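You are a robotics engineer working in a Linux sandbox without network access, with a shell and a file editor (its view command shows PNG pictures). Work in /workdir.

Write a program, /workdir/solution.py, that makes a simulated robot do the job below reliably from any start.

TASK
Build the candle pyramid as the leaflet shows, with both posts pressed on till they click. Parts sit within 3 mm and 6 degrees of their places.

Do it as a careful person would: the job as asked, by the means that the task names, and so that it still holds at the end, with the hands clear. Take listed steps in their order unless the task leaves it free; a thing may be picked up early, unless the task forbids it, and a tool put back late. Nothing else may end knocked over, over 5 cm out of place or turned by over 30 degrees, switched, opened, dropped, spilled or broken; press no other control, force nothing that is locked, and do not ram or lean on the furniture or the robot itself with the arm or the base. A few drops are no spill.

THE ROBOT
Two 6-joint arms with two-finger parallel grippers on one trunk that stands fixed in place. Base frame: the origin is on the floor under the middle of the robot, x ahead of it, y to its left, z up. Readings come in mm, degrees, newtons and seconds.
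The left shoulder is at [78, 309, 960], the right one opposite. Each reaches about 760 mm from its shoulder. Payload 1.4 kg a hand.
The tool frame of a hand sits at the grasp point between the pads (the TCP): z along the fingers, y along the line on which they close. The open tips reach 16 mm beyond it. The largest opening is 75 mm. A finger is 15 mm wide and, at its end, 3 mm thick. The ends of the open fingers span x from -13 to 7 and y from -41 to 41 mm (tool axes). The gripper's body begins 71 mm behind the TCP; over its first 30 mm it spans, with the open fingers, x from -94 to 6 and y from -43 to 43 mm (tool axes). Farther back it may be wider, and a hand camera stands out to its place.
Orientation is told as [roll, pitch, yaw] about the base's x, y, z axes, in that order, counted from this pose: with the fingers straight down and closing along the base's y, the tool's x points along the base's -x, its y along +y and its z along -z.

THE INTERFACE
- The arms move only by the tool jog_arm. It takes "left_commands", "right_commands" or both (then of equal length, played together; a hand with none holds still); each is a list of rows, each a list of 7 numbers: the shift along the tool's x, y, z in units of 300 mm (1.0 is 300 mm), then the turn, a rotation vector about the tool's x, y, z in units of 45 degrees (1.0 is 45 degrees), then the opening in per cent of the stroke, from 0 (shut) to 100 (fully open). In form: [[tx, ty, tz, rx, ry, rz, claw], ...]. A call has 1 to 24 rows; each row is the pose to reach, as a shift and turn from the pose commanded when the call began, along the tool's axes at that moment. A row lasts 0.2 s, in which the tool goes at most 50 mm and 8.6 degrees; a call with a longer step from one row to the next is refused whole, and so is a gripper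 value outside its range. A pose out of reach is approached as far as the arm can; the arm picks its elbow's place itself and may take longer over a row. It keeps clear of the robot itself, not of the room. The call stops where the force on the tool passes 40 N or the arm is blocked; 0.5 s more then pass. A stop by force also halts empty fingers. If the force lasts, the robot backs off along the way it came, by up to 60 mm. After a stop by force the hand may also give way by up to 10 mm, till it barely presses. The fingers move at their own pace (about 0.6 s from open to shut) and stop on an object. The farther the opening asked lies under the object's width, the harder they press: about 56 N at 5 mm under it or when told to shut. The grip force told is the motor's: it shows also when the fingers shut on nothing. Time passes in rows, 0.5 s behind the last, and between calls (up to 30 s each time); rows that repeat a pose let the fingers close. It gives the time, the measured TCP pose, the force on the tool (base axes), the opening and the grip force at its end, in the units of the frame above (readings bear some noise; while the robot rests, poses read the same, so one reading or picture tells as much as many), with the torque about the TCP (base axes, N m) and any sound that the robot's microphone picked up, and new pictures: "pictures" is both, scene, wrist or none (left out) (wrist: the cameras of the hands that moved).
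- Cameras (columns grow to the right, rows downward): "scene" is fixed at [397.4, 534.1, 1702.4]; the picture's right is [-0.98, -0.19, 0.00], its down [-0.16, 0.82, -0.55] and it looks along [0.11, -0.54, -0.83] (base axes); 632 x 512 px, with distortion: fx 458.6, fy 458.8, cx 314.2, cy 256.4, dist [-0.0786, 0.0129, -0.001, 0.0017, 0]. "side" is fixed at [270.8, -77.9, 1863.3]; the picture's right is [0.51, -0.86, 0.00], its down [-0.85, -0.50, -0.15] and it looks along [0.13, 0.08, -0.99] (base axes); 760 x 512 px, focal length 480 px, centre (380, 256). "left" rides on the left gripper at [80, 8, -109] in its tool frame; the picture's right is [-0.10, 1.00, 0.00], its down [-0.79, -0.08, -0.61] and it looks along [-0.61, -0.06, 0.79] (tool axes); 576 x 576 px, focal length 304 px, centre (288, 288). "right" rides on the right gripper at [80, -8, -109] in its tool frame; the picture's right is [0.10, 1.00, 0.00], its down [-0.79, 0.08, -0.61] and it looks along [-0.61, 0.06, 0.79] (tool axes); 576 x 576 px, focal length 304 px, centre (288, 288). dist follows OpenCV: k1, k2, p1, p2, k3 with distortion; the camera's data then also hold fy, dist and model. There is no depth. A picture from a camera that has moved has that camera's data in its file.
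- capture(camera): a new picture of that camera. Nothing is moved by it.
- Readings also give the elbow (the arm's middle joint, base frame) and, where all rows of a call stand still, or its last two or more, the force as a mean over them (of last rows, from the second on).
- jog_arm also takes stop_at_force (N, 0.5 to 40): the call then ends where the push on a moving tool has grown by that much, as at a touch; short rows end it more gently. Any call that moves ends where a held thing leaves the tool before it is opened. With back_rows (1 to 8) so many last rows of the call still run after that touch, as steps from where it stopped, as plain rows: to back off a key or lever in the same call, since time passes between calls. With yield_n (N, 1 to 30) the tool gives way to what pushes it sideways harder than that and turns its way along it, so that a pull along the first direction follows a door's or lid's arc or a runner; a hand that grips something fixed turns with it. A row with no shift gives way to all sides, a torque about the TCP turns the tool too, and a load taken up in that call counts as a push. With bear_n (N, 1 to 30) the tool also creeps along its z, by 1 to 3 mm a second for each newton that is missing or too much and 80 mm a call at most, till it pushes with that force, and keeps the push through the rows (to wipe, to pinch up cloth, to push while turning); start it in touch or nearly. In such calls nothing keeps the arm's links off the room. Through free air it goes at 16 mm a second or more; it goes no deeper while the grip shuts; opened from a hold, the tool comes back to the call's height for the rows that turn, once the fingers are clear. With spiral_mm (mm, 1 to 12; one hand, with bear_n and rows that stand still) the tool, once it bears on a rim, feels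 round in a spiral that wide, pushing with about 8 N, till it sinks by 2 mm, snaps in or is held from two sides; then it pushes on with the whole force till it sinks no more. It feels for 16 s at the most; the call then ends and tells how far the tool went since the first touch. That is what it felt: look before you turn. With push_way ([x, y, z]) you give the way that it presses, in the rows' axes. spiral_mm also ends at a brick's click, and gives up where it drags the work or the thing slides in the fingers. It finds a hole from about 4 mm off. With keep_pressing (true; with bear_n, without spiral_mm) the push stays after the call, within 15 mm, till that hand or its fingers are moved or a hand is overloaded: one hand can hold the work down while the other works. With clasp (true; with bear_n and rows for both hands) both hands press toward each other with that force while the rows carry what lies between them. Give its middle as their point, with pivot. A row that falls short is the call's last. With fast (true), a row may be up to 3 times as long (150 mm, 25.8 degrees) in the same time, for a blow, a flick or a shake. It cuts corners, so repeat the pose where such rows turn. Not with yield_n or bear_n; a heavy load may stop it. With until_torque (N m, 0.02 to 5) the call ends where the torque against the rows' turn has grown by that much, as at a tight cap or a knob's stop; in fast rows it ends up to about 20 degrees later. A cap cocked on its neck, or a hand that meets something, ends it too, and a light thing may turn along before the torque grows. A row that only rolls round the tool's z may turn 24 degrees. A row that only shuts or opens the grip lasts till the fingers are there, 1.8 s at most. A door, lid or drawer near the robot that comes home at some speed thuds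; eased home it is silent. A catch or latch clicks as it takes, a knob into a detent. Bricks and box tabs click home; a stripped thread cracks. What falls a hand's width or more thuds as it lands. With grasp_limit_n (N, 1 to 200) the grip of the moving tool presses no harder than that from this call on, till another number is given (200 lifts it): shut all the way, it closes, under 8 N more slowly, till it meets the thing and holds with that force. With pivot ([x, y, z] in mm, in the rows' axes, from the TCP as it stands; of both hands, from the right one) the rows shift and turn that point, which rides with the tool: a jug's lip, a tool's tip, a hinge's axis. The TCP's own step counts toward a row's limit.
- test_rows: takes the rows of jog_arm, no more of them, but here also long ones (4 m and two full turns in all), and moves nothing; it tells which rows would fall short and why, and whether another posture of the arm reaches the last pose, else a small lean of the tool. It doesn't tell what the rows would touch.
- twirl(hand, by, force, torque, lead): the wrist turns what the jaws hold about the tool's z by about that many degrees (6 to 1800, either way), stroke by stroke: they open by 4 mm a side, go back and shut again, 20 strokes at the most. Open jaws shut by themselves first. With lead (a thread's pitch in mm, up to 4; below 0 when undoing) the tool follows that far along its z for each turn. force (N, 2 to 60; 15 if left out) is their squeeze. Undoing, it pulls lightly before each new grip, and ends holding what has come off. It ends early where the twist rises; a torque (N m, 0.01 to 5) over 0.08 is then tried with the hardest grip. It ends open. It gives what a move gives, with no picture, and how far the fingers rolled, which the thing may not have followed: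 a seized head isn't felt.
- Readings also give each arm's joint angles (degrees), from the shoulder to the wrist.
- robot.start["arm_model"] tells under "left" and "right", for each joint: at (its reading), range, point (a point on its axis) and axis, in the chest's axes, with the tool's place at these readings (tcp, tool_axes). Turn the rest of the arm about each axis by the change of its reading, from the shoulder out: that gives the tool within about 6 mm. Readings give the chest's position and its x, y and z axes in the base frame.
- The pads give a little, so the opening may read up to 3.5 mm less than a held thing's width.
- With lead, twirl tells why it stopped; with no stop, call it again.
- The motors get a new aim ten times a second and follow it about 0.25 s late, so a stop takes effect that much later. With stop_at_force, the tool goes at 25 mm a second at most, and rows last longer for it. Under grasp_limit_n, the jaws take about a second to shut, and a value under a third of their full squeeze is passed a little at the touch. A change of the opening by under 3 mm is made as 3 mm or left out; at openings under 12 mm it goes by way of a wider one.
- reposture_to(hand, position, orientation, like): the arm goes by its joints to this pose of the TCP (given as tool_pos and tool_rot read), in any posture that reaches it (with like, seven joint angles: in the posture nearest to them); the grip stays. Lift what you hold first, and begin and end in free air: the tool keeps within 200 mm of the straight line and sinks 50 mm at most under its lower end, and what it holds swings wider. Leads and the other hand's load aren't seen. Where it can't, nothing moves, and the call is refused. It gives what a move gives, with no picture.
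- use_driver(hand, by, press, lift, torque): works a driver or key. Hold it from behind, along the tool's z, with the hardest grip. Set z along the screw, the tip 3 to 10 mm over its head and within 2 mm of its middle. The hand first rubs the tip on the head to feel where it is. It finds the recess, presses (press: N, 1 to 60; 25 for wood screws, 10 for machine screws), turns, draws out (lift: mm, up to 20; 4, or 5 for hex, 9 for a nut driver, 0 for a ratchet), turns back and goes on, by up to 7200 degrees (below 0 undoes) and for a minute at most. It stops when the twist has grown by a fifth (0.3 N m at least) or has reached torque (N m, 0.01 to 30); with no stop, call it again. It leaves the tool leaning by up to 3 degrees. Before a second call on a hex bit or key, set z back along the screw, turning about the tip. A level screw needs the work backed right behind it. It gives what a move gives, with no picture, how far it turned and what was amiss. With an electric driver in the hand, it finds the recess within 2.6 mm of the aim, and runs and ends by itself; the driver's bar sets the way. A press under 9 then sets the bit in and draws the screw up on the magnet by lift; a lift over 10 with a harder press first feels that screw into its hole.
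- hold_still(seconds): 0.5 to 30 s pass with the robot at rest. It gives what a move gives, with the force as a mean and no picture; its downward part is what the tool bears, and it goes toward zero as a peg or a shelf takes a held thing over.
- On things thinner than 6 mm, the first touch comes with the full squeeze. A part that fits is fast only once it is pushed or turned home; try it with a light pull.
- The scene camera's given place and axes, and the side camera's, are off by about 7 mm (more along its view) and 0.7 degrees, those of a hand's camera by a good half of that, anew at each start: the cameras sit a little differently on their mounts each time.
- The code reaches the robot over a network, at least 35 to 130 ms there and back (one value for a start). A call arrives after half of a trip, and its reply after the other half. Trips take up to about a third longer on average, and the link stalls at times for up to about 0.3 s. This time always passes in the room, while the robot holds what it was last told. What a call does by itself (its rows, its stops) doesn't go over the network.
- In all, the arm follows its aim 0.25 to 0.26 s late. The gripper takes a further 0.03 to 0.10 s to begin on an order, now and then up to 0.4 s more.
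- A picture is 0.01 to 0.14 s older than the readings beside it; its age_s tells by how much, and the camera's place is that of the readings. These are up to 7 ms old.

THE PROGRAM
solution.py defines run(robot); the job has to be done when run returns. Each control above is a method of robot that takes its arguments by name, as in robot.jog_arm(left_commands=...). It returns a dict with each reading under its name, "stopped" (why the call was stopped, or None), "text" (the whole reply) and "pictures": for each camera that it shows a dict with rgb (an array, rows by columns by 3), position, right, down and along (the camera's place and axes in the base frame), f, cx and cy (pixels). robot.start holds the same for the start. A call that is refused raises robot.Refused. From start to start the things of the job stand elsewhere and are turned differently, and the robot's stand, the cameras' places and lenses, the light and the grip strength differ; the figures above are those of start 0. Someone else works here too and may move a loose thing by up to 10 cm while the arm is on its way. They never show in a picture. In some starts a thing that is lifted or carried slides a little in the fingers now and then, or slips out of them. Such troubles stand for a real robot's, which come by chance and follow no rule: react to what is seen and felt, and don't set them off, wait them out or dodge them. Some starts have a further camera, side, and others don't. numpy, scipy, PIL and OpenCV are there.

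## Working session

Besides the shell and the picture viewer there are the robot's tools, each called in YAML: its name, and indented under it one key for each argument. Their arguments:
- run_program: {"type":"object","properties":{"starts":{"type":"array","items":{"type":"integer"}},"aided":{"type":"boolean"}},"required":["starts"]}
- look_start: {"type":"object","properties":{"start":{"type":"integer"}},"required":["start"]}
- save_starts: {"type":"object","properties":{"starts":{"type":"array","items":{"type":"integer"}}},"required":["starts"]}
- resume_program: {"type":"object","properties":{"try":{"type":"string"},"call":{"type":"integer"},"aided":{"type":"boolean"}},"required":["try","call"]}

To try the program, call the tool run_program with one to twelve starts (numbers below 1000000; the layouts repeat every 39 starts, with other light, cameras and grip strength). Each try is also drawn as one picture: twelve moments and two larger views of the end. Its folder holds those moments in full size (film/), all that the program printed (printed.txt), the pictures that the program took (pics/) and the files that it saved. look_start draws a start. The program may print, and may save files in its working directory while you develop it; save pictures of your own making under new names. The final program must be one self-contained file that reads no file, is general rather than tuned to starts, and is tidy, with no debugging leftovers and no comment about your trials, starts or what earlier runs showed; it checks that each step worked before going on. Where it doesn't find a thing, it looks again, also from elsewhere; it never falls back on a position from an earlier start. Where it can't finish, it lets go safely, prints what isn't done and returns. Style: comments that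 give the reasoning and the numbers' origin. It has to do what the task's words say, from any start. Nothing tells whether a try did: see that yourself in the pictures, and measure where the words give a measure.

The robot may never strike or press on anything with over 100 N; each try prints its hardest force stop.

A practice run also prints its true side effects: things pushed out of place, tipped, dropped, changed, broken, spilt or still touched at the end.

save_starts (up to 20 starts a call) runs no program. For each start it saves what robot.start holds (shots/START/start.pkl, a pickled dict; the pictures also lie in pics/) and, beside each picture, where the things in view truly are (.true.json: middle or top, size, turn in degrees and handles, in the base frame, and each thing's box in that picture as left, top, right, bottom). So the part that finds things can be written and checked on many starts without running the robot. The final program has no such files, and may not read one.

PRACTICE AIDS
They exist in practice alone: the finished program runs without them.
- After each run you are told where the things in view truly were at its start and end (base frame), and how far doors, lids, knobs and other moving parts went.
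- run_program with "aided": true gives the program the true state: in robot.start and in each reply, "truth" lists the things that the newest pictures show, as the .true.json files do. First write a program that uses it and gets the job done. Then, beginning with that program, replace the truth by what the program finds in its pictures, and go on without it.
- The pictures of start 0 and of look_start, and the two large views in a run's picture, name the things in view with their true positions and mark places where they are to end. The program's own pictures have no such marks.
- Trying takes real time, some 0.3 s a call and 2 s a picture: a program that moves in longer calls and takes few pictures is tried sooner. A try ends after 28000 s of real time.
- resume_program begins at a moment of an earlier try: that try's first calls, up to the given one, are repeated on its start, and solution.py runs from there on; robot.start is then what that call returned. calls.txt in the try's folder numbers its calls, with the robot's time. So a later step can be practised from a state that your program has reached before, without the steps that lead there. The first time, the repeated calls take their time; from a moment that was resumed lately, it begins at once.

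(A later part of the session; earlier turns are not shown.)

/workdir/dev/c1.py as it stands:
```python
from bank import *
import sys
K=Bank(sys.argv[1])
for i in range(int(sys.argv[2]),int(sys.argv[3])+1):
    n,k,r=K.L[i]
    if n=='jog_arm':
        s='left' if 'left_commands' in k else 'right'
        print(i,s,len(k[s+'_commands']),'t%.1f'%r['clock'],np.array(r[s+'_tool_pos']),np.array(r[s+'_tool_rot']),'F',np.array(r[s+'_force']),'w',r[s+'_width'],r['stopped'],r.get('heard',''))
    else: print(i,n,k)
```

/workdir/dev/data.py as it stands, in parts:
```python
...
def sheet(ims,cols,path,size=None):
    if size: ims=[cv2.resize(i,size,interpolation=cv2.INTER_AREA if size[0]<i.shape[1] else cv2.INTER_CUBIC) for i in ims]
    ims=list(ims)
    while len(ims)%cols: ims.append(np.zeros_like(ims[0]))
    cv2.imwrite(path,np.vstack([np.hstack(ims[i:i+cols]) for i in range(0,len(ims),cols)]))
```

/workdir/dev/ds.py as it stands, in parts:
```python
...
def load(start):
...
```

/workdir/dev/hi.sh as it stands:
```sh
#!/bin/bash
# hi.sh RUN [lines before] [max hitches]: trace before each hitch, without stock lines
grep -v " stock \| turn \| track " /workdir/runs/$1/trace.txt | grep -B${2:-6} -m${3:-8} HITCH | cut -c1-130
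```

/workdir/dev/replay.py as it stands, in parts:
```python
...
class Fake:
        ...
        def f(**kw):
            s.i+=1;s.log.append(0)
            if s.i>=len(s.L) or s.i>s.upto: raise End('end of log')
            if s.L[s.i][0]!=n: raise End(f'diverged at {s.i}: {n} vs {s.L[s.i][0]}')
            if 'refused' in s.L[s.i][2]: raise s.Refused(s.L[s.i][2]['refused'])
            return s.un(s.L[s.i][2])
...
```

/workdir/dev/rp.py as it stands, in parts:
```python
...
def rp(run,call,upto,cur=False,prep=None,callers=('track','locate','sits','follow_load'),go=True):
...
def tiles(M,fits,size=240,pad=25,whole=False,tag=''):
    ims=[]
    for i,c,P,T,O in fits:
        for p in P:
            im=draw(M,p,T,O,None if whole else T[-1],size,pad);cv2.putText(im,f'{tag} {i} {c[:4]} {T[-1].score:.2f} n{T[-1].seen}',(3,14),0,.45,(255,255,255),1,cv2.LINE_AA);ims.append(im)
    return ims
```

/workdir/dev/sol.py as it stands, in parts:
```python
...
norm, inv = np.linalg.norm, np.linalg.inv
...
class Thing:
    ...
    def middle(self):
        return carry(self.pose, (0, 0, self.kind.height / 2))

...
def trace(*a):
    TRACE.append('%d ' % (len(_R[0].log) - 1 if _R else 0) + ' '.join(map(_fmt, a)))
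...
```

run_program:
  starts: [158,162,169,172,174,178,180,193]
  aided: true

```text
start 158: the program ran to its end; ended at 1434 s after 803 calls; force stops 0; side effects: none; picture: runs/034_start158/film.png
truly, at the start (base frame, mm): pyramid base middle [391.0, 81.0, 761.0], turned -90.0 degrees; brass candle cup middle [225.0, 305.0, 756.0], turned -116.0 degrees; pyramid candle middle [345.0, 415.0, 786.0], turned -90.0 degrees; brass candle cup middle [298.0, 354.0, 762.0], turned -19.0 degrees; pyramid candle middle [345.0, 355.0, 786.0], turned -90.0 degrees; brass candle cup middle [227.0, 198.0, 756.0], turned 103.0 degrees; pyramid candle middle [345.0, 295.0, 786.0], turned -90.0 degrees; brass candle cup middle [305.0, 231.0, 762.0], turned -90.0 degrees; pyramid candle middle [345.0, 235.0, 786.0], turned -90.0 degrees; turntable middle [302.0, -147.0, 769.0], turned -90.0 degrees; carol singer middle [245.0, -250.0, 775.0], turned -135.0 degrees; carol singer middle [452.0, -243.0, 775.0], turned 130.0 degrees; carol singer middle [456.0, -336.0, 766.0], turned 99.0 degrees; cross bar middle [405.0, -205.0, 758.0], turned -90.0 degrees; spindle middle [500.0, -286.0, 839.0], turned -90.0 degrees; fan wheel middle [470.0, 325.0, 768.0], turned -90.0 degrees
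truly, at the end (base frame, mm): pyramid base middle [391.0, 81.0, 761.0], turned -90.0 degrees; brass candle cup middle [461.0, 136.0, 775.0], turned -88.0 degrees; pyramid candle middle [321.0, 27.0, 811.0], turned -155.0 degrees; brass candle cup middle [322.0, 136.0, 775.0], turned -153.0 degrees; pyramid candle middle [461.0, 26.0, 811.0], turned -140.0 degrees; brass candle cup middle [461.0, 26.0, 775.0], turned -159.0 degrees; pyramid candle middle [461.0, 136.0, 811.0], turned -113.0 degrees; brass candle cup middle [321.0, 26.0, 775.0], turned -22.0 degrees; pyramid candle middle [322.0, 136.0, 811.0], turned -104.0 degrees; turntable middle [391.0, 80.0, 788.0], turned -68.0 degrees; carol singer middle [417.0, 60.0, 801.0], turned -89.0 degrees; carol singer middle [361.0, 68.0, 801.0], turned 126.0 degrees; carol singer middle [396.0, 113.0, 801.0], turned -168.0 degrees; cross bar middle [392.0, 80.0, 921.0], turned -90.0 degrees; spindle middle [392.0, 80.0, 878.0], turned -41.0 degrees; fan wheel middle [393.0, 81.0, 972.0], turned -121.0 degrees
Looking again, as the cup is not where it was.
The candle pyramid is built.
803 JUDGE worst 2.0 2 turned post unseen
calls 804 pics 243 real 1978 cpu 155

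start 162: the program ran to its end; ended at 2116 s after 1109 calls; force stops 0; side effects: none; picture: runs/034_start162/film.png
truly, at the start (base frame, mm): pyramid base middle [460.0, -40.0, 761.0], turned -90.0 degrees; brass candle cup middle [322.0, 357.0, 753.0], turned -27.0 degrees; pyramid candle middle [395.0, 315.0, 786.0], turned -90.0 degrees; brass candle cup middle [325.0, 255.0, 762.0], turned -90.0 degrees; pyramid candle middle [395.0, 255.0, 786.0], turned -90.0 degrees; brass candle cup middle [523.0, 73.0, 755.0], turned 18.0 degrees; pyramid candle middle [395.0, 195.0, 786.0], turned -90.0 degrees; brass candle cup middle [275.0, 143.0, 756.0], turned 109.0 degrees; pyramid candle middle [395.0, 135.0, 786.0], turned -90.0 degrees; turntable middle [319.0, -269.0, 769.0], turned 14.0 degrees; carol singer middle [370.0, -411.0, 775.0], turned 154.0 degrees; carol singer middle [383.0, -145.0, 749.0], turned -165.0 degrees; carol singer middle [307.0, -360.0, 775.0], turned 36.0 degrees; cross bar middle [485.0, -285.0, 758.0], turned -92.0 degrees; spindle middle [550.0, -386.0, 839.0], turned -90.0 degrees; fan wheel middle [540.0, 248.0, 768.0], turned 180.0 degrees
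truly, at the end (base frame, mm): pyramid base middle [460.0, -40.0, 761.0], turned -90.0 degrees; brass candle cup middle [390.0, 15.0, 775.0], turned -84.0 degrees; pyramid candle middle [391.0, -95.0, 811.0], turned -137.0 degrees; brass candle cup middle [391.0, -95.0, 775.0], turned -124.0 degrees; pyramid candle middle [530.0, 15.0, 811.0], turned -116.0 degrees; brass candle cup middle [531.0, -95.0, 775.0], turned -141.0 degrees; pyramid candle middle [390.0, 15.0, 811.0], turned -107.0 degrees; brass candle cup middle [530.0, 15.0, 775.0], turned 88.0 degrees; pyramid candle middle [531.0, -95.0, 811.0], turned -123.0 degrees; turntable middle [460.0, -40.0, 788.0], turned 37.0 degrees; carol singer middle [473.0, -10.0, 801.0], turned -124.0 degrees; carol singer middle [480.0, -66.0, 801.0], turned -176.0 degrees; carol singer middle [427.0, -45.0, 801.0], turned 84.0 degrees; cross bar middle [461.0, -41.0, 921.0], turned -90.0 degrees; spindle middle [461.0, -41.0, 878.0], turned -50.0 degrees; fan wheel middle [462.0, -42.0, 972.0], turned 170.0 degrees
Looking again, as the right arm stopped: out of reach.
Looking again, as the cup is not where it was.
Looking again, as the pyramid is not where it was.
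Looking again, as the pyramid is not where it was.
The candle pyramid is built.
1109 JUDGE worst 2.8 2 turned post unseen
calls 1110 pics 356 real 2786 cpu 256

start 169: the program ran to its end; ended at 1985 s after 1220 calls; force stops 0; side effects: none; picture: runs/034_start169/film.png
truly, at the start (base frame, mm): pyramid base middle [374.0, -43.0, 761.0], turned -92.0 degrees; brass candle cup middle [233.0, 369.0, 755.0], turned -168.0 degrees; pyramid candle middle [297.0, 311.0, 786.0], turned -85.0 degrees; brass candle cup middle [251.0, 245.0, 762.0], turned -147.0 degrees; pyramid candle middle [301.0, 252.0, 786.0], turned -85.0 degrees; brass candle cup middle [388.0, 111.0, 762.0], turned 177.0 degrees; pyramid candle middle [306.0, 192.0, 786.0], turned -85.0 degrees; brass candle cup middle [213.0, 50.0, 753.0], turned -95.0 degrees; pyramid candle middle [311.0, 132.0, 786.0], turned -85.0 degrees; turntable middle [257.0, -251.0, 769.0], turned -86.0 degrees; carol singer middle [231.0, -346.0, 775.0], turned -86.0 degrees; carol singer middle [266.0, -400.0, 775.0], turned -25.0 degrees; carol singer middle [324.0, -398.0, 775.0], turned -140.0 degrees; cross bar middle [364.0, -303.0, 758.0], turned -86.0 degrees; spindle middle [464.0, -378.0, 839.0], turned -86.0 degrees; fan wheel middle [428.0, 232.0, 768.0], turned -85.0 degrees
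truly, at the end (base frame, mm): pyramid base middle [374.0, -43.0, 761.0], turned -92.0 degrees; brass candle cup middle [447.0, 9.0, 775.0], turned 45.0 degrees; pyramid candle middle [303.0, -95.0, 811.0], turned -162.0 degrees; brass candle cup middle [302.0, -95.0, 775.0], turned -173.0 degrees; pyramid candle middle [447.0, 9.0, 811.0], turned -115.0 degrees; brass candle cup middle [307.0, 15.0, 775.0], turned 150.0 degrees; pyramid candle middle [307.0, 15.0, 811.0], turned -113.0 degrees; brass candle cup middle [442.0, -101.0, 775.0], turned -67.0 degrees; pyramid candle middle [442.0, -101.0, 811.0], turned -115.0 degrees; turntable middle [374.0, -43.0, 788.0], turned -72.0 degrees; carol singer middle [398.0, -66.0, 801.0], turned -93.0 degrees; carol singer middle [342.0, -53.0, 801.0], turned 63.0 degrees; carol singer middle [381.0, -11.0, 801.0], turned -81.0 degrees; cross bar middle [375.0, -43.0, 921.0], turned 88.0 degrees; spindle middle [375.0, -43.0, 878.0], turned -83.0 degrees; fan wheel middle [377.0, -44.0, 972.0], turned -128.0 degrees
Looking again, as the cup does not go in.
Looking again, as the spindle does not go in.
Looking again, as the right arm cannot reach along a line.
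The candle pyramid is built.
1220 JUDGE worst 1.3 2 turned post unseen; BAD fan wheel off 3 tilt 1
calls 1221 pics 420 real 3101 cpu 184

start 172: the program ran to its end; ended at 1470 s after 644 calls; force stops 0; side effects: none; picture: runs/034_start172/film.png
truly, at the start (base frame, mm): pyramid base middle [343.0, -25.0, 761.0], turned 179.0 degrees; brass candle cup middle [180.0, 356.0, 753.0], turned 129.0 degrees; pyramid candle middle [295.0, 315.0, 786.0], turned -90.0 degrees; brass candle cup middle [225.0, 255.0, 762.0], turned -90.0 degrees; pyramid candle middle [295.0, 255.0, 786.0], turned -90.0 degrees; brass candle cup middle [195.0, 136.0, 762.0], turned 61.0 degrees; pyramid candle middle [295.0, 195.0, 786.0], turned -90.0 degrees; brass candle cup middle [194.0, 64.0, 753.0], turned -66.0 degrees; pyramid candle middle [295.0, 135.0, 786.0], turned -90.0 degrees; turntable middle [223.0, -246.0, 769.0], turned -44.0 degrees; carol singer middle [331.0, -184.0, 775.0], turned -11.0 degrees; carol singer middle [282.0, -371.0, 775.0], turned 106.0 degrees; carol singer middle [400.0, -385.0, 775.0], turned -25.0 degrees; cross bar middle [386.0, -270.0, 758.0], turned -101.0 degrees; spindle middle [435.0, -384.0, 839.0], turned -94.0 degrees; fan wheel middle [420.0, 225.0, 768.0], turned -90.0 degrees
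truly, at the end (base frame, mm): pyramid base middle [343.0, -25.0, 761.0], turned 179.0 degrees; brass candle cup middle [287.0, -94.0, 775.0], turned 135.0 degrees; pyramid candle middle [295.0, 315.0, 786.0], turned -90.0 degrees; brass candle cup middle [399.0, 44.0, 775.0], turned -132.0 degrees; pyramid candle middle [295.0, 255.0, 786.0], turned -90.0 degrees; brass candle cup middle [397.0, -96.0, 775.0], turned 62.0 degrees; pyramid candle middle [295.0, 195.0, 786.0], turned -90.0 degrees; brass candle cup middle [289.0, 46.0, 775.0], turned -166.0 degrees; pyramid candle middle [295.0, 135.0, 786.0], turned -90.0 degrees; turntable middle [230.0, -245.0, 769.0], turned -41.0 degrees; carol singer middle [331.0, -184.0, 775.0], turned -11.0 degrees; carol singer middle [282.0, -371.0, 775.0], turned 106.0 degrees; carol singer middle [400.0, -385.0, 775.0], turned -25.0 degrees; cross bar middle [386.0, -270.0, 758.0], turned -101.0 degrees; spindle middle [435.0, -384.0, 839.0], turned -94.0 degrees; fan wheel middle [420.0, 225.0, 768.0], turned -90.0 degrees
Looking again, as the fingers missed the cup.
Looking again, as the fingers missed the cup.
Looking again, as a cup is missing.
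Looking again, as a cup is missing.
Looking again, as the right arm stopped: the turntable has slipped out.
ution.py", line 1918, in run
    try: _run(r)
         ~~~~^^^
  File "solution.py", line 1862, in run
    builder.build()
    ~~~~~~~~~~~~~^^
  File "solution.py", line 1830, in build
    checkpoint(self, seat)
    ~~~~~~~~~~^^^^^^^^^^^^
  File "solution.py", line 1954, in checkpoint
    if late: raise TimeoutError('dev limit')
             ^^^^^^^^^^^^^^^^^^^^^^^^^^^^^^^
TimeoutError: dev limit

644 JUDGE worst 0.6 BAD pyramid candle off 270 tilt 0; BAD pyramid candle off 211 tilt 0; BAD pyramid candle off 151 tilt 0; BAD pyramid candle off 93
calls 645 pics 225 real 1630 cpu 221

start 174: the program ran to its end; ended at 1252 s after 728 calls; force stops 0; side effects: none; picture: runs/034_start174/film.png
truly, at the start (base frame, mm): pyramid base middle [589.0, 72.0, 761.0], turned -90.0 degrees; brass candle cup middle [546.0, 458.0, 756.0], turned 111.0 degrees; pyramid candle middle [495.0, 415.0, 786.0], turned -90.0 degrees; brass candle cup middle [436.0, 364.0, 762.0], turned 1.0 degrees; pyramid candle middle [495.0, 355.0, 786.0], turned -90.0 degrees; brass candle cup middle [425.0, 295.0, 762.0], turned -90.0 degrees; pyramid candle middle [495.0, 295.0, 786.0], turned -90.0 degrees; brass candle cup middle [422.0, 140.0, 753.0], turned 38.0 degrees; pyramid candle middle [495.0, 235.0, 786.0], turned -90.0 degrees; turntable middle [396.0, -163.0, 769.0], turned -42.0 degrees; carol singer middle [574.0, -363.0, 750.0], turned -4.0 degrees; carol singer middle [603.0, -289.0, 775.0], turned 69.0 degrees; carol singer middle [395.0, -294.0, 775.0], turned 4.0 degrees; cross bar middle [555.0, -205.0, 758.0], turned -90.0 degrees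; spindle middle [650.0, -286.0, 839.0], turned -90.0 degrees; fan wheel middle [620.0, 325.0, 768.0], turned -90.0 degrees
truly, at the end (base frame, mm): pyramid base middle [589.0, 72.0, 761.0], turned -89.0 degrees; brass candle cup middle [660.0, 18.0, 775.0], turned 12.0 degrees; pyramid candle middle [659.0, 127.0, 811.0], turned -115.0 degrees; brass candle cup middle [520.0, 16.0, 775.0], turned -42.0 degrees; pyramid candle middle [519.0, 127.0, 811.0], turned -113.0 degrees; brass candle cup middle [519.0, 126.0, 775.0], turned -114.0 degrees; pyramid candle middle [520.0, 17.0, 811.0], turned -121.0 degrees; brass candle cup middle [659.0, 127.0, 775.0], turned 48.0 degrees; pyramid candle middle [661.0, 18.0, 811.0], turned -96.0 degrees; turntable middle [590.0, 72.0, 788.0], turned -7.0 degrees; carol singer middle [621.0, 85.0, 801.0], turned 110.0 degrees; carol singer middle [586.0, 39.0, 801.0], turned 128.0 degrees; carol singer middle [564.0, 92.0, 801.0], turned 36.0 degrees; cross bar middle [589.0, 73.0, 921.0], turned -89.0 degrees; spindle middle [589.0, 73.0, 878.0], turned -47.0 degrees; fan wheel middle [587.0, 74.0, 972.0], turned -116.0 degrees
The candle pyramid is built.
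728 JUDGE worst 2.8 2 turned post unseen
calls 729 pics 219 real 1717 cpu 96

start 178: the program ran to its end; ended at 1734 s after 758 calls; force stops 0; side effects: none; picture: runs/034_start178/film.png
truly, at the start (base frame, mm): pyramid base middle [510.0, -40.0, 761.0], turned -90.0 degrees; brass candle cup middle [375.0, 315.0, 762.0], turned -90.0 degrees; pyramid candle middle [445.0, 315.0, 786.0], turned -90.0 degrees; brass candle cup middle [375.0, 255.0, 762.0], turned -90.0 degrees; pyramid candle middle [445.0, 255.0, 786.0], turned -90.0 degrees; brass candle cup middle [555.0, 91.0, 756.0], turned -31.0 degrees; pyramid candle middle [445.0, 195.0, 786.0], turned -90.0 degrees; brass candle cup middle [350.0, 1.0, 753.0], turned -95.0 degrees; pyramid candle middle [445.0, 135.0, 786.0], turned -90.0 degrees; turntable middle [402.0, -247.0, 769.0], turned -90.0 degrees; carol singer middle [416.0, -438.0, 766.0], turned 81.0 degrees; carol singer middle [529.0, -157.0, 762.0], turned -147.0 degrees; carol singer middle [467.0, -379.0, 775.0], turned -159.0 degrees; cross bar middle [505.0, -305.0, 758.0], turned -90.0 degrees; spindle middle [600.0, -386.0, 839.0], turned -90.0 degrees; fan wheel middle [570.0, 225.0, 768.0], turned -90.0 degrees
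truly, at the end (base frame, mm): pyramid base middle [510.0, -40.0, 761.0], turned -90.0 degrees; brass candle cup middle [440.0, -95.0, 775.0], turned -137.0 degrees; pyramid candle middle [445.0, 315.0, 786.0], turned -90.0 degrees; brass candle cup middle [440.0, 15.0, 775.0], turned -117.0 degrees; pyramid candle middle [445.0, 255.0, 786.0], turned -90.0 degrees; brass candle cup middle [580.0, 15.0, 775.0], turned -1.0 degrees; pyramid candle middle [445.0, 195.0, 786.0], turned -90.0 degrees; brass candle cup middle [580.0, -95.0, 775.0], turned -120.0 degrees; pyramid candle middle [445.0, 135.0, 786.0], turned -90.0 degrees; turntable middle [466.0, -179.0, 776.0], turned -85.0 degrees; carol singer middle [416.0, -438.0, 766.0], turned 81.0 degrees; carol singer middle [529.0, -157.0, 762.0], turned -147.0 degrees; carol singer middle [467.0, -379.0, 775.0], turned -159.0 degrees; cross bar middle [505.0, -305.0, 758.0], turned -90.0 degrees; spindle middle [600.0, -386.0, 839.0], turned -90.0 degrees; fan wheel middle [570.0, 225.0, 768.0], turned -90.0 degrees
Looking again, as the right arm stopped: the turntable has slipped out.
Looking again, as a turntable is missing.
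Looking again, as a turntable is missing.
Looking again, as a turntable is missing.
Looking again, as a turntable is missing.
ution.py", line 1918, in run
    try: _run(r)
         ~~~~^^^
  File "solution.py", line 1862, in run
    builder.build()
    ~~~~~~~~~~~~~^^
  File "solution.py", line 1830, in build
    checkpoint(self, seat)
    ~~~~~~~~~~^^^^^^^^^^^^
  File "solution.py", line 1954, in checkpoint
    if late: raise TimeoutError('dev limit')
             ^^^^^^^^^^^^^^^^^^^^^^^^^^^^^^^
TimeoutError: dev limit

758 JUDGE worst 0.5 BAD pyramid candle off 301 tilt 0; BAD pyramid candle off 241 tilt 0; BAD pyramid candle off 182 tilt 0; BAD pyramid candle off 12
calls 759 pics 275 real 1858 cpu 231

start 180: the program ran to its end; ended at 1955 s after 1211 calls; force stops 0; side effects: py post0 is still touched; picture: runs/034_start180/film.png
truly, at the start (base frame, mm): pyramid base middle [560.0, 5.0, 761.0], turned 173.0 degrees; brass candle cup middle [400.0, 428.0, 755.0], turned 146.0 degrees; pyramid candle middle [445.0, 365.0, 786.0], turned -90.0 degrees; brass candle cup middle [375.0, 305.0, 762.0], turned -90.0 degrees; pyramid candle middle [445.0, 305.0, 786.0], turned -90.0 degrees; brass candle cup middle [375.0, 245.0, 762.0], turned -90.0 degrees; pyramid candle middle [445.0, 245.0, 786.0], turned -90.0 degrees; brass candle cup middle [358.0, 95.0, 753.0], turned -163.0 degrees; pyramid candle middle [445.0, 185.0, 786.0], turned -90.0 degrees; turntable middle [392.0, -198.0, 769.0], turned 163.0 degrees; carol singer middle [357.0, -366.0, 775.0], turned 64.0 degrees; carol singer middle [573.0, -415.0, 749.0], turned -1.0 degrees; carol singer middle [462.0, -408.0, 749.0], turned 179.0 degrees; cross bar middle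 [505.0, -255.0, 758.0], turned -90.0 degrees; spindle middle [600.0, -336.0, 839.0], turned -90.0 degrees; fan wheel middle [578.0, 328.0, 768.0], turned 104.0 degrees
truly, at the end (base frame, mm): pyramid base middle [560.0, 5.0, 761.0], turned 173.0 degrees; brass candle cup middle [623.0, 68.0, 775.0], turned 177.0 degrees; pyramid candle middle [498.0, -58.0, 811.0], turned -139.0 degrees; brass candle cup middle [498.0, -58.0, 775.0], turned -134.0 degrees; pyramid candle middle [514.0, 81.0, 811.0], turned -106.0 degrees; brass candle cup middle [514.0, 81.0, 775.0], turned -100.0 degrees; pyramid candle middle [607.0, -71.0, 811.0], turned -120.0 degrees; brass candle cup middle [607.0, -71.0, 775.0], turned 167.0 degrees; pyramid candle middle [623.0, 69.0, 811.0], turned -97.0 degrees; turntable middle [560.0, 5.0, 788.0], turned -174.0 degrees; carol singer middle [534.0, -14.0, 801.0], turned 110.0 degrees; carol singer middle [557.0, 38.0, 801.0], turned 82.0 degrees; carol singer middle [591.0, -8.0, 801.0], turned -78.0 degrees; cross bar middle [505.0, -255.0, 758.0], turned -90.0 degrees; spindle middle [600.0, -336.0, 839.0], turned -90.0 degrees; fan wheel middle [578.0, 328.0, 768.0], turned 104.0 degrees
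Looking again, as the cup is not where it was.
Looking again, as the post does not go in.
Looking again, as the post does not go in.
Looking again, as the post does not go in.
Looking again, as the post does not go in.
ution.py", line 1918, in run
    try: _run(r)
         ~~~~^^^
  File "solution.py", line 1862, in run
    builder.build()
    ~~~~~~~~~~~~~^^
  File "solution.py", line 1830, in build
    checkpoint(self, seat)
    ~~~~~~~~~~^^^^^^^^^^^^
  File "solution.py", line 1954, in checkpoint
    if late: raise TimeoutError('dev limit')
             ^^^^^^^^^^^^^^^^^^^^^^^^^^^^^^^
TimeoutError: dev limit

1211 JUDGE worst 1.3 2 turned post unseen; BAD cross bar off 312 tilt 0; BAD spindle off 346 tilt 1; BAD fan wheel off 382 tilt 0
calls 1212 pics 449 real 2977 cpu 212

start 193: the program ran to its end; ended at 1287 s after 783 calls; force stops 0; side effects: none; picture: runs/034_start193/film.png
truly, at the start (base frame, mm): pyramid base middle [608.0, 18.0, 761.0], turned -93.0 degrees; brass candle cup middle [577.0, 393.0, 762.0], turned -177.0 degrees; pyramid candle middle [495.0, 365.0, 786.0], turned -90.0 degrees; brass candle cup middle [504.0, 407.0, 753.0], turned 87.0 degrees; pyramid candle middle [495.0, 305.0, 786.0], turned -90.0 degrees; brass candle cup middle [398.0, 82.0, 753.0], turned -115.0 degrees; pyramid candle middle [495.0, 245.0, 786.0], turned -90.0 degrees; brass candle cup middle [398.0, 245.0, 762.0], turned -129.0 degrees; pyramid candle middle [495.0, 185.0, 786.0], turned -90.0 degrees; turntable middle [424.0, -199.0, 769.0], turned 98.0 degrees; carol singer middle [534.0, -312.0, 775.0], turned 28.0 degrees; carol singer middle [483.0, -388.0, 766.0], turned -179.0 degrees; carol singer middle [408.0,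 -301.0, 775.0], turned -47.0 degrees; cross bar middle [591.0, -278.0, 758.0], turned 83.0 degrees; spindle middle [650.0, -336.0, 839.0], turned -90.0 degrees; fan wheel middle [620.0, 275.0, 768.0], turned -90.0 degrees
truly, at the end (base frame, mm): pyramid base middle [608.0, 18.0, 761.0], turned -93.0 degrees; brass candle cup middle [542.0, 77.0, 775.0], turned 143.0 degrees; pyramid candle middle [682.0, 69.0, 811.0], turned -116.0 degrees; brass candle cup middle [535.0, -33.0, 775.0], turned 129.0 degrees; pyramid candle middle [542.0, 77.0, 811.0], turned -103.0 degrees; brass candle cup middle [681.0, 69.0, 775.0], turned -109.0 degrees; pyramid candle middle [536.0, -33.0, 811.0], turned -113.0 degrees; brass candle cup middle [675.0, -41.0, 775.0], turned -172.0 degrees; pyramid candle middle [675.0, -41.0, 811.0], turned -118.0 degrees; turntable middle [608.0, 18.0, 788.0], turned 119.0 degrees; carol singer middle [607.0, -15.0, 801.0], turned 60.0 degrees; carol singer middle [636.0, 33.0, 801.0], turned -142.0 degrees; carol singer middle [580.0, 35.0, 801.0], turned -47.0 degrees; cross bar middle [609.0, 18.0, 921.0], turned 87.0 degrees; spindle middle [609.0, 18.0, 878.0], turned -53.0 degrees; fan wheel middle [611.0, 19.0, 972.0], turned -124.0 degrees
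The candle pyramid is built.
783 JUDGE worst 1.3 2 turned post unseen; BAD fan wheel off 3 tilt 1
calls 784 pics 241 real 1892 cpu 89
```

```bash
cd /workdir
cd dev; for s in 172 178; do echo "--- $s"; ./hi.sh 034_start$s 7 5; done
```

```text
--- 172
106 == cup call 106
106 plan cup [192.8 63.4 756.2] 1.24 1.54
106   right tilt 24.00 
111   locate [0.3 -0.8 -9.0] 0.57
114   locate [0.8 0.6 0.3] 0.50
115   at [-0.4 -0.5 0.1 0.0 1.0 0.4]
116   width 0.00 19.20
117 HITCH the fingers missed the cup
--
210 == cup call 210
210 plan cup [177.7 355.0 750.5] 0.27 1.94
210   left tilt 32.00 
217   locate [-0.2 -1.3 -0.1] 0.65
220   locate [0.8 0.1 -0.0] 0.58
221   at [-0.3 -0.1 0.4 -0.1 0.2 0.1]
222   width 32.40 19.20
223 HITCH the fingers missed the cup
--
330   look [0.5 -3.8 15.6 1.7 -1.6 0.3]
331   mouth [-1.2 -2.3 1.6 2.5 -1.4 0.0]
332   sunk [-1.5 -0.4 -2.3 3.3 -1.3 -0.2]
333   again [0.5 -0.5 -8.3 3.5 -1.5 -0.2]
334   relaxed [0.3 -0.8 -8.3 3.6 -1.6 -0.4]
339   sits cup [0.2 -1.2 -0.5] 2.80 0.55 285
339 == cup call 339
339 HITCH a cup is missing
392   sits cup [0.9 -0.6 -0.4] 1.33 0.68 176
392   sits cup [0.3 0.5 -0.3] 0.23 0.68 281
392   sits cup [-0.3 -0.5 0.3] 0.48 0.72 139
458 == cup call 458
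458 HITCH a cup is missing
--
574 == turntable call 574
574 plan turntable [221.1 -247.6 769.4] 0.07 0.02
574   right tilt 8.00 
580   locate [3.1 0.4 -0.6] 0.69
583   locate [0.5 0.5 -0.4] 0.54
584   at [0.4 0.9 1.0 0.4 -0.2 -0.2]
585   width 16.80 17.60
586 HITCH the right arm stopped: the turntable has slipped out
--- 178
227 == turntable call 227
227 plan turntable [401.3 -246.7 769.6] 0.39 0.10
227   right tilt 16.00 
233   locate [0.6 0.4 -1.0] 0.57
236   locate [-0.5 -0.3 -0.6] 0.48
237   at [-0.8 -0.0 -0.8 0.0 0.2 -0.7]
238   width 17.00 17.60
241 HITCH the right arm stopped: the turntable has slipped out
293   sits cup [0.5 0.7 -0.2] 1.06 0.63 207
293   sits cup [1.5 0.6 -0.7] 1.96 0.51 141
293   sits cup [1.0 0.3 -0.8] 2.03 0.60 284
293   sits cup [0.2 0.8 -0.9] 1.84 0.57 279
346 == turntable call 346
346 HITCH a turntable is missing
397   sits cup [0.0 0.7 0.2] 0.19 0.62 206
397   sits cup [1.5 0.4 -0.5] 1.46 0.53 141
397   sits cup [1.0 0.4 -0.7] 2.08 0.60 283
397   sits cup [0.3 0.8 -1.1] 1.56 0.60 278
453 == turntable call 453
453 HITCH a turntable is missing
504   sits cup [0.0 0.7 0.2] 0.12 0.60 203
504   sits cup [1.6 0.5 -0.4] 1.98 0.54 140
504   sits cup [1.1 0.3 -0.9] 2.15 0.58 283
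504   sits cup [0.4 0.9 -0.9] 1.64 0.58 279
558 == turntable call 558
558 HITCH a turntable is missing
608   sits cup [0.5 0.5 -0.1] 0.88 0.62 202
608   sits cup [1.5 0.4 -0.4] 1.77 0.53 141
608   sits cup [1.2 0.2 -1.0] 2.03 0.61 283
608   sits cup [0.5 0.5 -0.6] 1.03 0.57 279
657 == turntable call 657
657 HITCH a turntable is missing
```

```bash
cd /workdir/dev; python c1.py 034_start172 109 119; python c1.py 034_start172 584 588; python c1.py 034_start178 237 243; python - <<'E'
import pickle
for run,cs,name in (('034_start172',(111,114,120,122,217,220,226,228),'brass candle cup'),('034_start172',(583,590,600,610,620),'turntable'),('034_start178',(236,260,270,280,290),'turntable')):
    L=pickle.load(open(f'/workdir/runs/{run}/log.pkl','rb'))
    for c in cs:
        while L[c][0]!='capture': c+=1
        print(run,c,[(t['centre'],t['tilt']) for t in L[c][2]['truth'] if t['name']==name and t['centre'][2]<774+5*(name=='turntable')])
E
grep "found cup" ../runs/034_start172/trace.txt
```

```text
109 right 24 t244.3 [227.8  56.  827.3] [ 3.3 25.3  5.2] F [-5.9 -8.4  0.3] w 45.0 None 
110 right 7 t246.3 [223.7  61.7 824.7] [-0.9 26.3  1.4] F [-6.  -9.5  1.1] w 45.0 None 
111 capture {'camera': 'right'}
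112 right 8 t248.5 [198.1  59.3 788.7] [-0.8 26.2  2.4] F [ 6.8  6.7 -3.1] w 45.0 None 
113 right 4 t249.9 [200.3  60.8 782.6] [-0.4 25.8  2.4] F [-2.4 -3.7  1.9] w 45.0 None 
114 capture {'camera': 'right'}
115 right 4 t251.3 [200.9  60.  774.6] [-0.8 25.5  2.4] F [-2.4 -5.6  1.6] w 45.0 None 
116 right 2 t253.7 [202.3  61.2 773.5] [-0.5 25.2  2.5] F [-2.6 -2.7  2.4] w 0.0 None 
117 right 1 t254.9 [202.   60.8 772.7] [-0.6 25.3  2.5] F [-4.8 -5.   2. ] w 44.2 None 
118 left 1 t255.6 [ 284.8  383.2 1037.6] [  0.3 -29.3  19.8] F [-1.5 -1.4 -2.1] w 45.4 None 
119 right 1 t256.4 [202.2  61.  773. ] [-0.5 25.3  2.5] F [-3.  -3.7  0.1] w 44.2 None 
584 right 4 t1337.6 [ 222.6 -247.2  785.9] [ 1.5 11.5 23.8] F [-3.8 -1.7  1.2] w 42.4 None 
585 right 2 t1339.4 [ 223.3 -246.9  785.7] [ 1.5 11.3 23.8] F [-3.7 -0.9  0.8] w 16.8 None 
586 right 20 t1344.0 [ 226.3 -246.3  893.5] [ 1.4 10.8 23.8] F [0.7 0.  0. ] w 0.0 stopped in row 18 (right hand): the held thing left the tool; the commanded pose is now the measured one 
587 left 1 t1344.8 [ 281.9  380.4 1035.5] [  0.  -28.2  19.6] F [-3.2 -0.3 -4.1] w 45.4 None 
588 right 1 t1345.6 [ 226.3 -246.2  893.5] [ 1.4 10.8 23.9] F [-1.7 -0.1 -1.4] w 0.0 None 
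237 right 4 t491.6 [ 401.5 -246.4  784.3] [ -0.6 -16.8  14. ] F [-4.3 -0.8  1.7] w 42.4 None 
238 right 2 t493.6 [ 401.3 -246.8  783.5] [ -0.6 -16.7  13.9] F [-4.4 -0.4  2.4] w 17.0 None 
239 right 8 t495.9 [ 402.6 -247.   820. ] [ -0.6 -16.7  13.9] F [-0.6  0.5 -4.8] w 17.0 None 
240 right 1 t496.9 [ 405.7 -246.2  836.8] [ -0.7 -17.3  13.9] F [-0.1  0.7 -4.4] w 17.0 None 
241 right 19 t500.2 [ 485.9 -120.   866.5] [  1.6 -17.4  20.8] F [0.8 0.1 0.2] w 0.0 stopped in row 10 (right hand): the held thing left the tool; the commanded pose is now the measured one 
242 left 1 t501.2 [ 282.7  383.8 1037.9] [  0.8 -29.1  21. ] F [-4.3  1.3 -4.6] w 45.6 None 
243 right 1 t502.0 [ 485.9 -119.9  866.6] [  1.6 -17.5  20.8] F [ 2.1  0.4 -0.5] w 0.0 None 
034_start172 111 [([180.0, 356.0, 753.0], 0), ([195.0, 136.0, 762.0], 0), ([194.0, 64.0, 753.0], 0)]
034_start172 114 [([180.0, 356.0, 753.0], 0), ([195.0, 136.0, 762.0], 0), ([194.0, 64.0, 753.0], 0)]
034_start172 124 [([180.0, 356.0, 753.0], 0), ([195.0, 136.0, 762.0], 0), ([176.0, 67.0, 753.0], 0)]
034_start172 124 [([180.0, 356.0, 753.0], 0), ([195.0, 136.0, 762.0], 0), ([176.0, 67.0, 753.0], 0)]
034_start172 217 [([180.0, 356.0, 753.0], 0), ([176.0, 67.0, 753.0], 0)]
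034_start172 220 [([180.0, 356.0, 753.0], 0), ([176.0, 67.0, 753.0], 0)]
034_start172 228 [([180.0, 355.0, 753.0], 0), ([176.0, 67.0, 753.0], 0)]
034_start172 228 [([180.0, 355.0, 753.0], 0), ([176.0, 67.0, 753.0], 0)]
034_start172 583 [([223.0, -246.0, 769.0], 0)]
034_start172 594 [([230.0, -245.0, 769.0], 0)]
034_start172 600 [([230.0, -245.0, 769.0], 0)]
034_start172 611 [([230.0, -245.0, 769.0], 0)]
034_start172 620 [([230.0, -245.0, 769.0], 0)]
034_start178 236 [([402.0, -247.0, 769.0], 0)]
034_start178 260 [([466.0, -179.0, 776.0], 9)]
034_start178 270 [([466.0, -179.0, 776.0], 9)]
034_start178 280 [([466.0, -179.0, 776.0], 9)]
034_start178 293 [([466.0, -179.0, 776.0], 9)]
73 found cup [193.5 134.2 762.3] 0.92 0.69
73 found cup [192.8 63.4 756.2] 1.24 0.72
73 found cup [223.7 252.7 758.4] 0.62 0.63
73 found cup [177.7 355.0 750.5] 0.27 0.66
175 found cup [176.0 65.0 756.4] 1.22 0.73
541 found cup [179.5 354.1 754.4] 0.54 0.63
```

```bash
cd /workdir/dev; cat > r12.py <<'E'
from rp import *
ims=[]
for s,cs in [(172,[111,114,217,220])]:
    for c in cs:
        M=rp(f'034_start{s}',c,c);F=[f for f in M.FITS if f[0]==c];print(c,[(f[3][0].middle(),round(f[3][0].score,2),f[3][0].seen) for f in F]);ims+=tiles(M,F[-1:],tag=s,size=400,pad=60)
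sheet(ims,4,'../v/x.png')
E
timeout 500 python r12.py
```

```text
111 [(array([192.85318738,  63.0135778 , 755.68025081]), np.float64(0.49), np.int64(99)), (array([192.35606843,  63.24696877, 764.00572209]), np.float64(0.36), np.int64(99)), (array([193.00837755,  62.64198599, 747.18415235]), np.float64(0.57), np.int64(99))]
114 [(array([193.77309254,  63.20694899, 747.49473498]), np.float64(0.5), np.int64(137))]
217 [(array([177.5254562 , 353.71903691, 750.3688254 ]), np.float64(0.65), np.int64(139))]
220 [(array([178.31934207, 353.83923602, 750.36032147]), np.float64(0.58), np.int64(92))]
```

View /workdir/v/x.png

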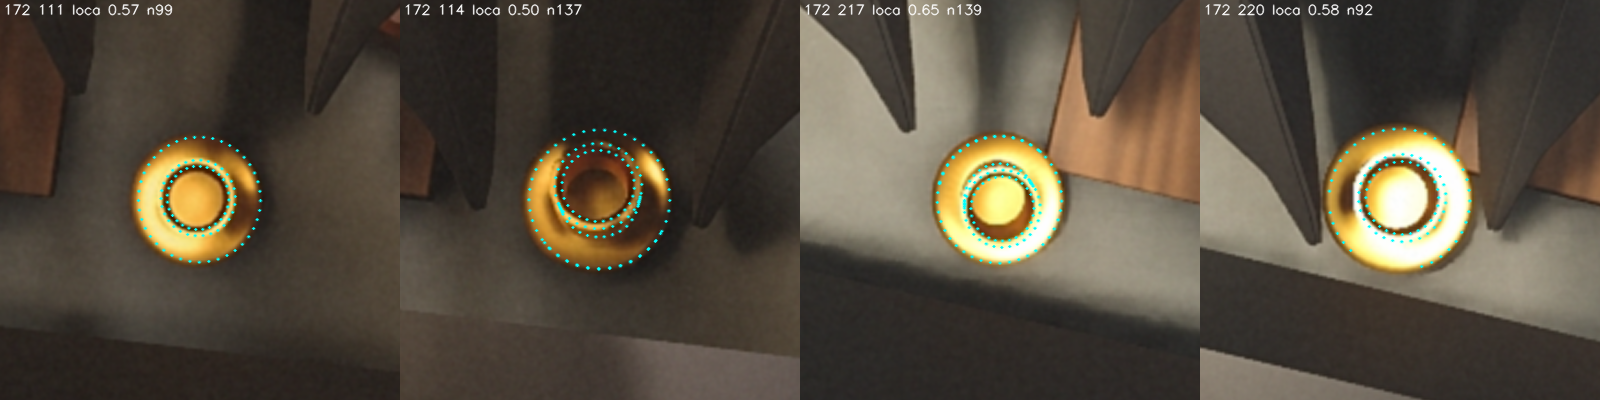

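```bash
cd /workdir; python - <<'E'
import glob,numpy as np
for f in sorted(glob.glob('/workdir/runs/034*/trace.txt')):
    k=None;first=False;o=[]
    for l in open(f):
        w=l.replace('[',' ').replace(']',' ').split()
        if w[1]=='plan': k=w[2]
        if w[1]=='width': first=True
        if w[1]=='load':
            v=np.array(w[3:9],float)
            if (np.linalg.norm(v[:3])>(4 if first else 2.5) or np.linalg.norm(v[3:])>(6 if first else 4)): o.append(f"{w[0]}{k[:3]}{'F'*first}:{np.linalg.norm(v[:3]):.0f}mm/{np.linalg.norm(v[3:]):.0f}")
            first=False
    print(f[-18:-10],' '.join(o[:22]))
E
grep -v " stock \| turn \| track " runs/034_start180/trace.txt | awk '/== post/{c++} c>=1' | head -62 | cut -c1-110
```

```text
start158 291cupF:6mm/1 572canF:8mm/1
start162 238cupF:2mm/7 485sinF:2mm/8 920spi:3mm/0
start169 229cupF:7mm/2 233cup:4mm/4 236cup:7mm/2 249cup:8mm/4 256cup:6mm/2 266cup:4mm/3 289cup:8mm/1 293cup:5mm/2 296cup:3mm/1 306cup:3mm/1 332cup:3mm/0 404cup:10mm/5 791posF:12mm/0 881spi:2mm/11 897spi:4mm/11 913spi:12mm/10 916spi:6mm/2 929spi:7mm/7 936spi:3mm/1 939spi:5mm/2 945spi:3mm/9 948spi:3mm/1
618 == post call 618
618 plan post [599.9 -251.3 833.7] 0.07 4.01
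618   right tilt 52.00 
624   locate [-1.1 -0.6 -0.1] 0.70
627   locate [0.7 0.2 -0.9] 0.66
628   at [-2.9 -0.3 -4.7 -0.1 1.0 0.2]
629   at [0.5 -0.9 0.8 -0.0 -0.2 0.2]
630   width 18.90 19.80
637   load 0.51 [-1.5 -0.0 -0.4 -0.5 0.3 0.7]
637   look [-6.7 8.2 51.4 2.5 -0.1 2.0]
641   load 0.61 [0.2 0.0 -0.2 0.0 -0.1 0.0]
641   look [-6.8 1.2 29.6 0.8 0.3 1.2]
644   load 0.62 [-0.1 0.0 0.1 -0.0 -0.1 0.0]
644   look [-1.7 1.4 25.8 0.8 -0.2 0.8]
645   mouth [1.1 0.9 4.5 0.3 -0.3 0.4]
646   mouth [1.6 1.5 4.7 0.4 -0.4 0.5]
647   sunk [-0.9 1.9 -2.6 0.1 0.1 0.5]
648   again [0.4 -0.8 -12.5 -0.2 0.4 0.2]
649   again [0.0 1.5 -12.5 -0.1 0.4 0.5]
650   again [0.3 0.3 -13.2 -0.2 0.5 0.4]
651   again [-0.6 1.4 -13.8 -0.2 0.5 0.5]
652   relaxed [0.9 0.5 -12.4 -0.1 0.4 0.3]
653   press 8 [0.0 1.9 2.0 -0.1 0.3 0.5]  [0.0 3.6 2.3 7.3 -0.4 0.0]
654   press 14 [0.9 0.4 1.1 -0.1 0.3 0.5]  [0.1 6.3 4.1 12.8 -0.7 0.0]
655   press 20 [0.8 1.1 1.2 -0.1 0.3 0.6]  [0.1 9.0 5.9 18.3 -1.0 0.0]
656   press 25 [-2.3 0.2 -3.2 -0.3 0.5 0.8] snap [0.1 11.2 7.3 22.6 -1.3 0.1]
661   sits post [0.7 0.5 -1.3] 0.16 0.70 259
661 == post call 661
661 plan post [601.4 -171.3 833.4] 0.05 1.10
661   right tilt 36.00 
666   locate [-2.3 0.1 0.1] 0.69
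669   locate [1.0 0.1 -1.2] 0.58
670   at [7.4 1.6 8.7 0.4 -1.2 -0.5]
671   at [3.7 1.9 5.8 0.4 -0.4 -0.7]
672   at [3.8 1.1 5.7 0.2 -0.4 -1.0]
673   width 18.90 19.80
680   load 0.48 [-0.8 -0.1 -0.4 -0.6 -0.1 0.4]
680   look [-15.7 0.8 50.7 2.6 0.9 1.8]
684   load 0.58 [0.5 -0.0 -0.5 -0.0 -0.2 0.0]
684   look [-12.4 1.7 14.7 0.3 1.8 0.6]
687   load 0.55 [-0.3 -0.0 0.2 0.0 0.1 -0.0]
687   look [-10.2 1.2 13.8 0.1 1.6 0.5]
688   mouth [-7.9 1.6 0.4 -0.0 1.5 0.2]
689   sunk [-8.8 2.0 0.2 -0.2 2.0 0.3]
690   relaxed [-11.8 0.1 -0.4 -0.7 2.8 0.3]
692   load 0.58 [-0.0 -0.0 0.1 -0.0 0.1 0.0]
692   look [-11.2 -1.0 14.1 -0.8 2.7 0.2]
695   load 0.53 [0.5 -0.0 -0.3 0.0 0.4 -0.0]
695   look [-17.0 -5.3 30.4 -1.8 4.0 0.3]
699   load 0.54 [-0.5 0.0 0.3 -0.0 -0.3 0.0]
699   look [-16.8 0.1 14.8 -0.2 3.5 1.2]
702   load 0.57 [-0.1 -0.0 0.1 0.0 0.1 -0.0]
702   look [-17.2 -5.7 4.1 -1.5 4.1 0.7]
703   mouth [-11.9 -6.4 -6.6 -1.8 3.4 0.3]
704   sunk [-17.5 -9.7 -6.2 -2.3 4.4 0.4]
705   relaxed [-21.5 -11.6 -4.8 -2.7 5.0 0.4]
707   load 0.45 [0.5 -0.0 -0.4 -0.0 0.3 0.0]
707   look [-22.5 -14.6 7.8 -3.2 5.3 0.5]
710   load 0.54 [0.1 -0.0 -0.4 -0.0 -0.3 0.0]
710   look [-28.0 -18.3 22.8 -4.0 6.6 0.4]
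714   load 0.40 [-0.1 0.0 0.1 -0.0 -0.5 0.0]
714   look [-19.0 -2.0 13.2 -0.2 3.5 0.8]Traceback (most recent call last):
  File "<stdin>", line 6, in <module>
IndexError: list index out of range
```

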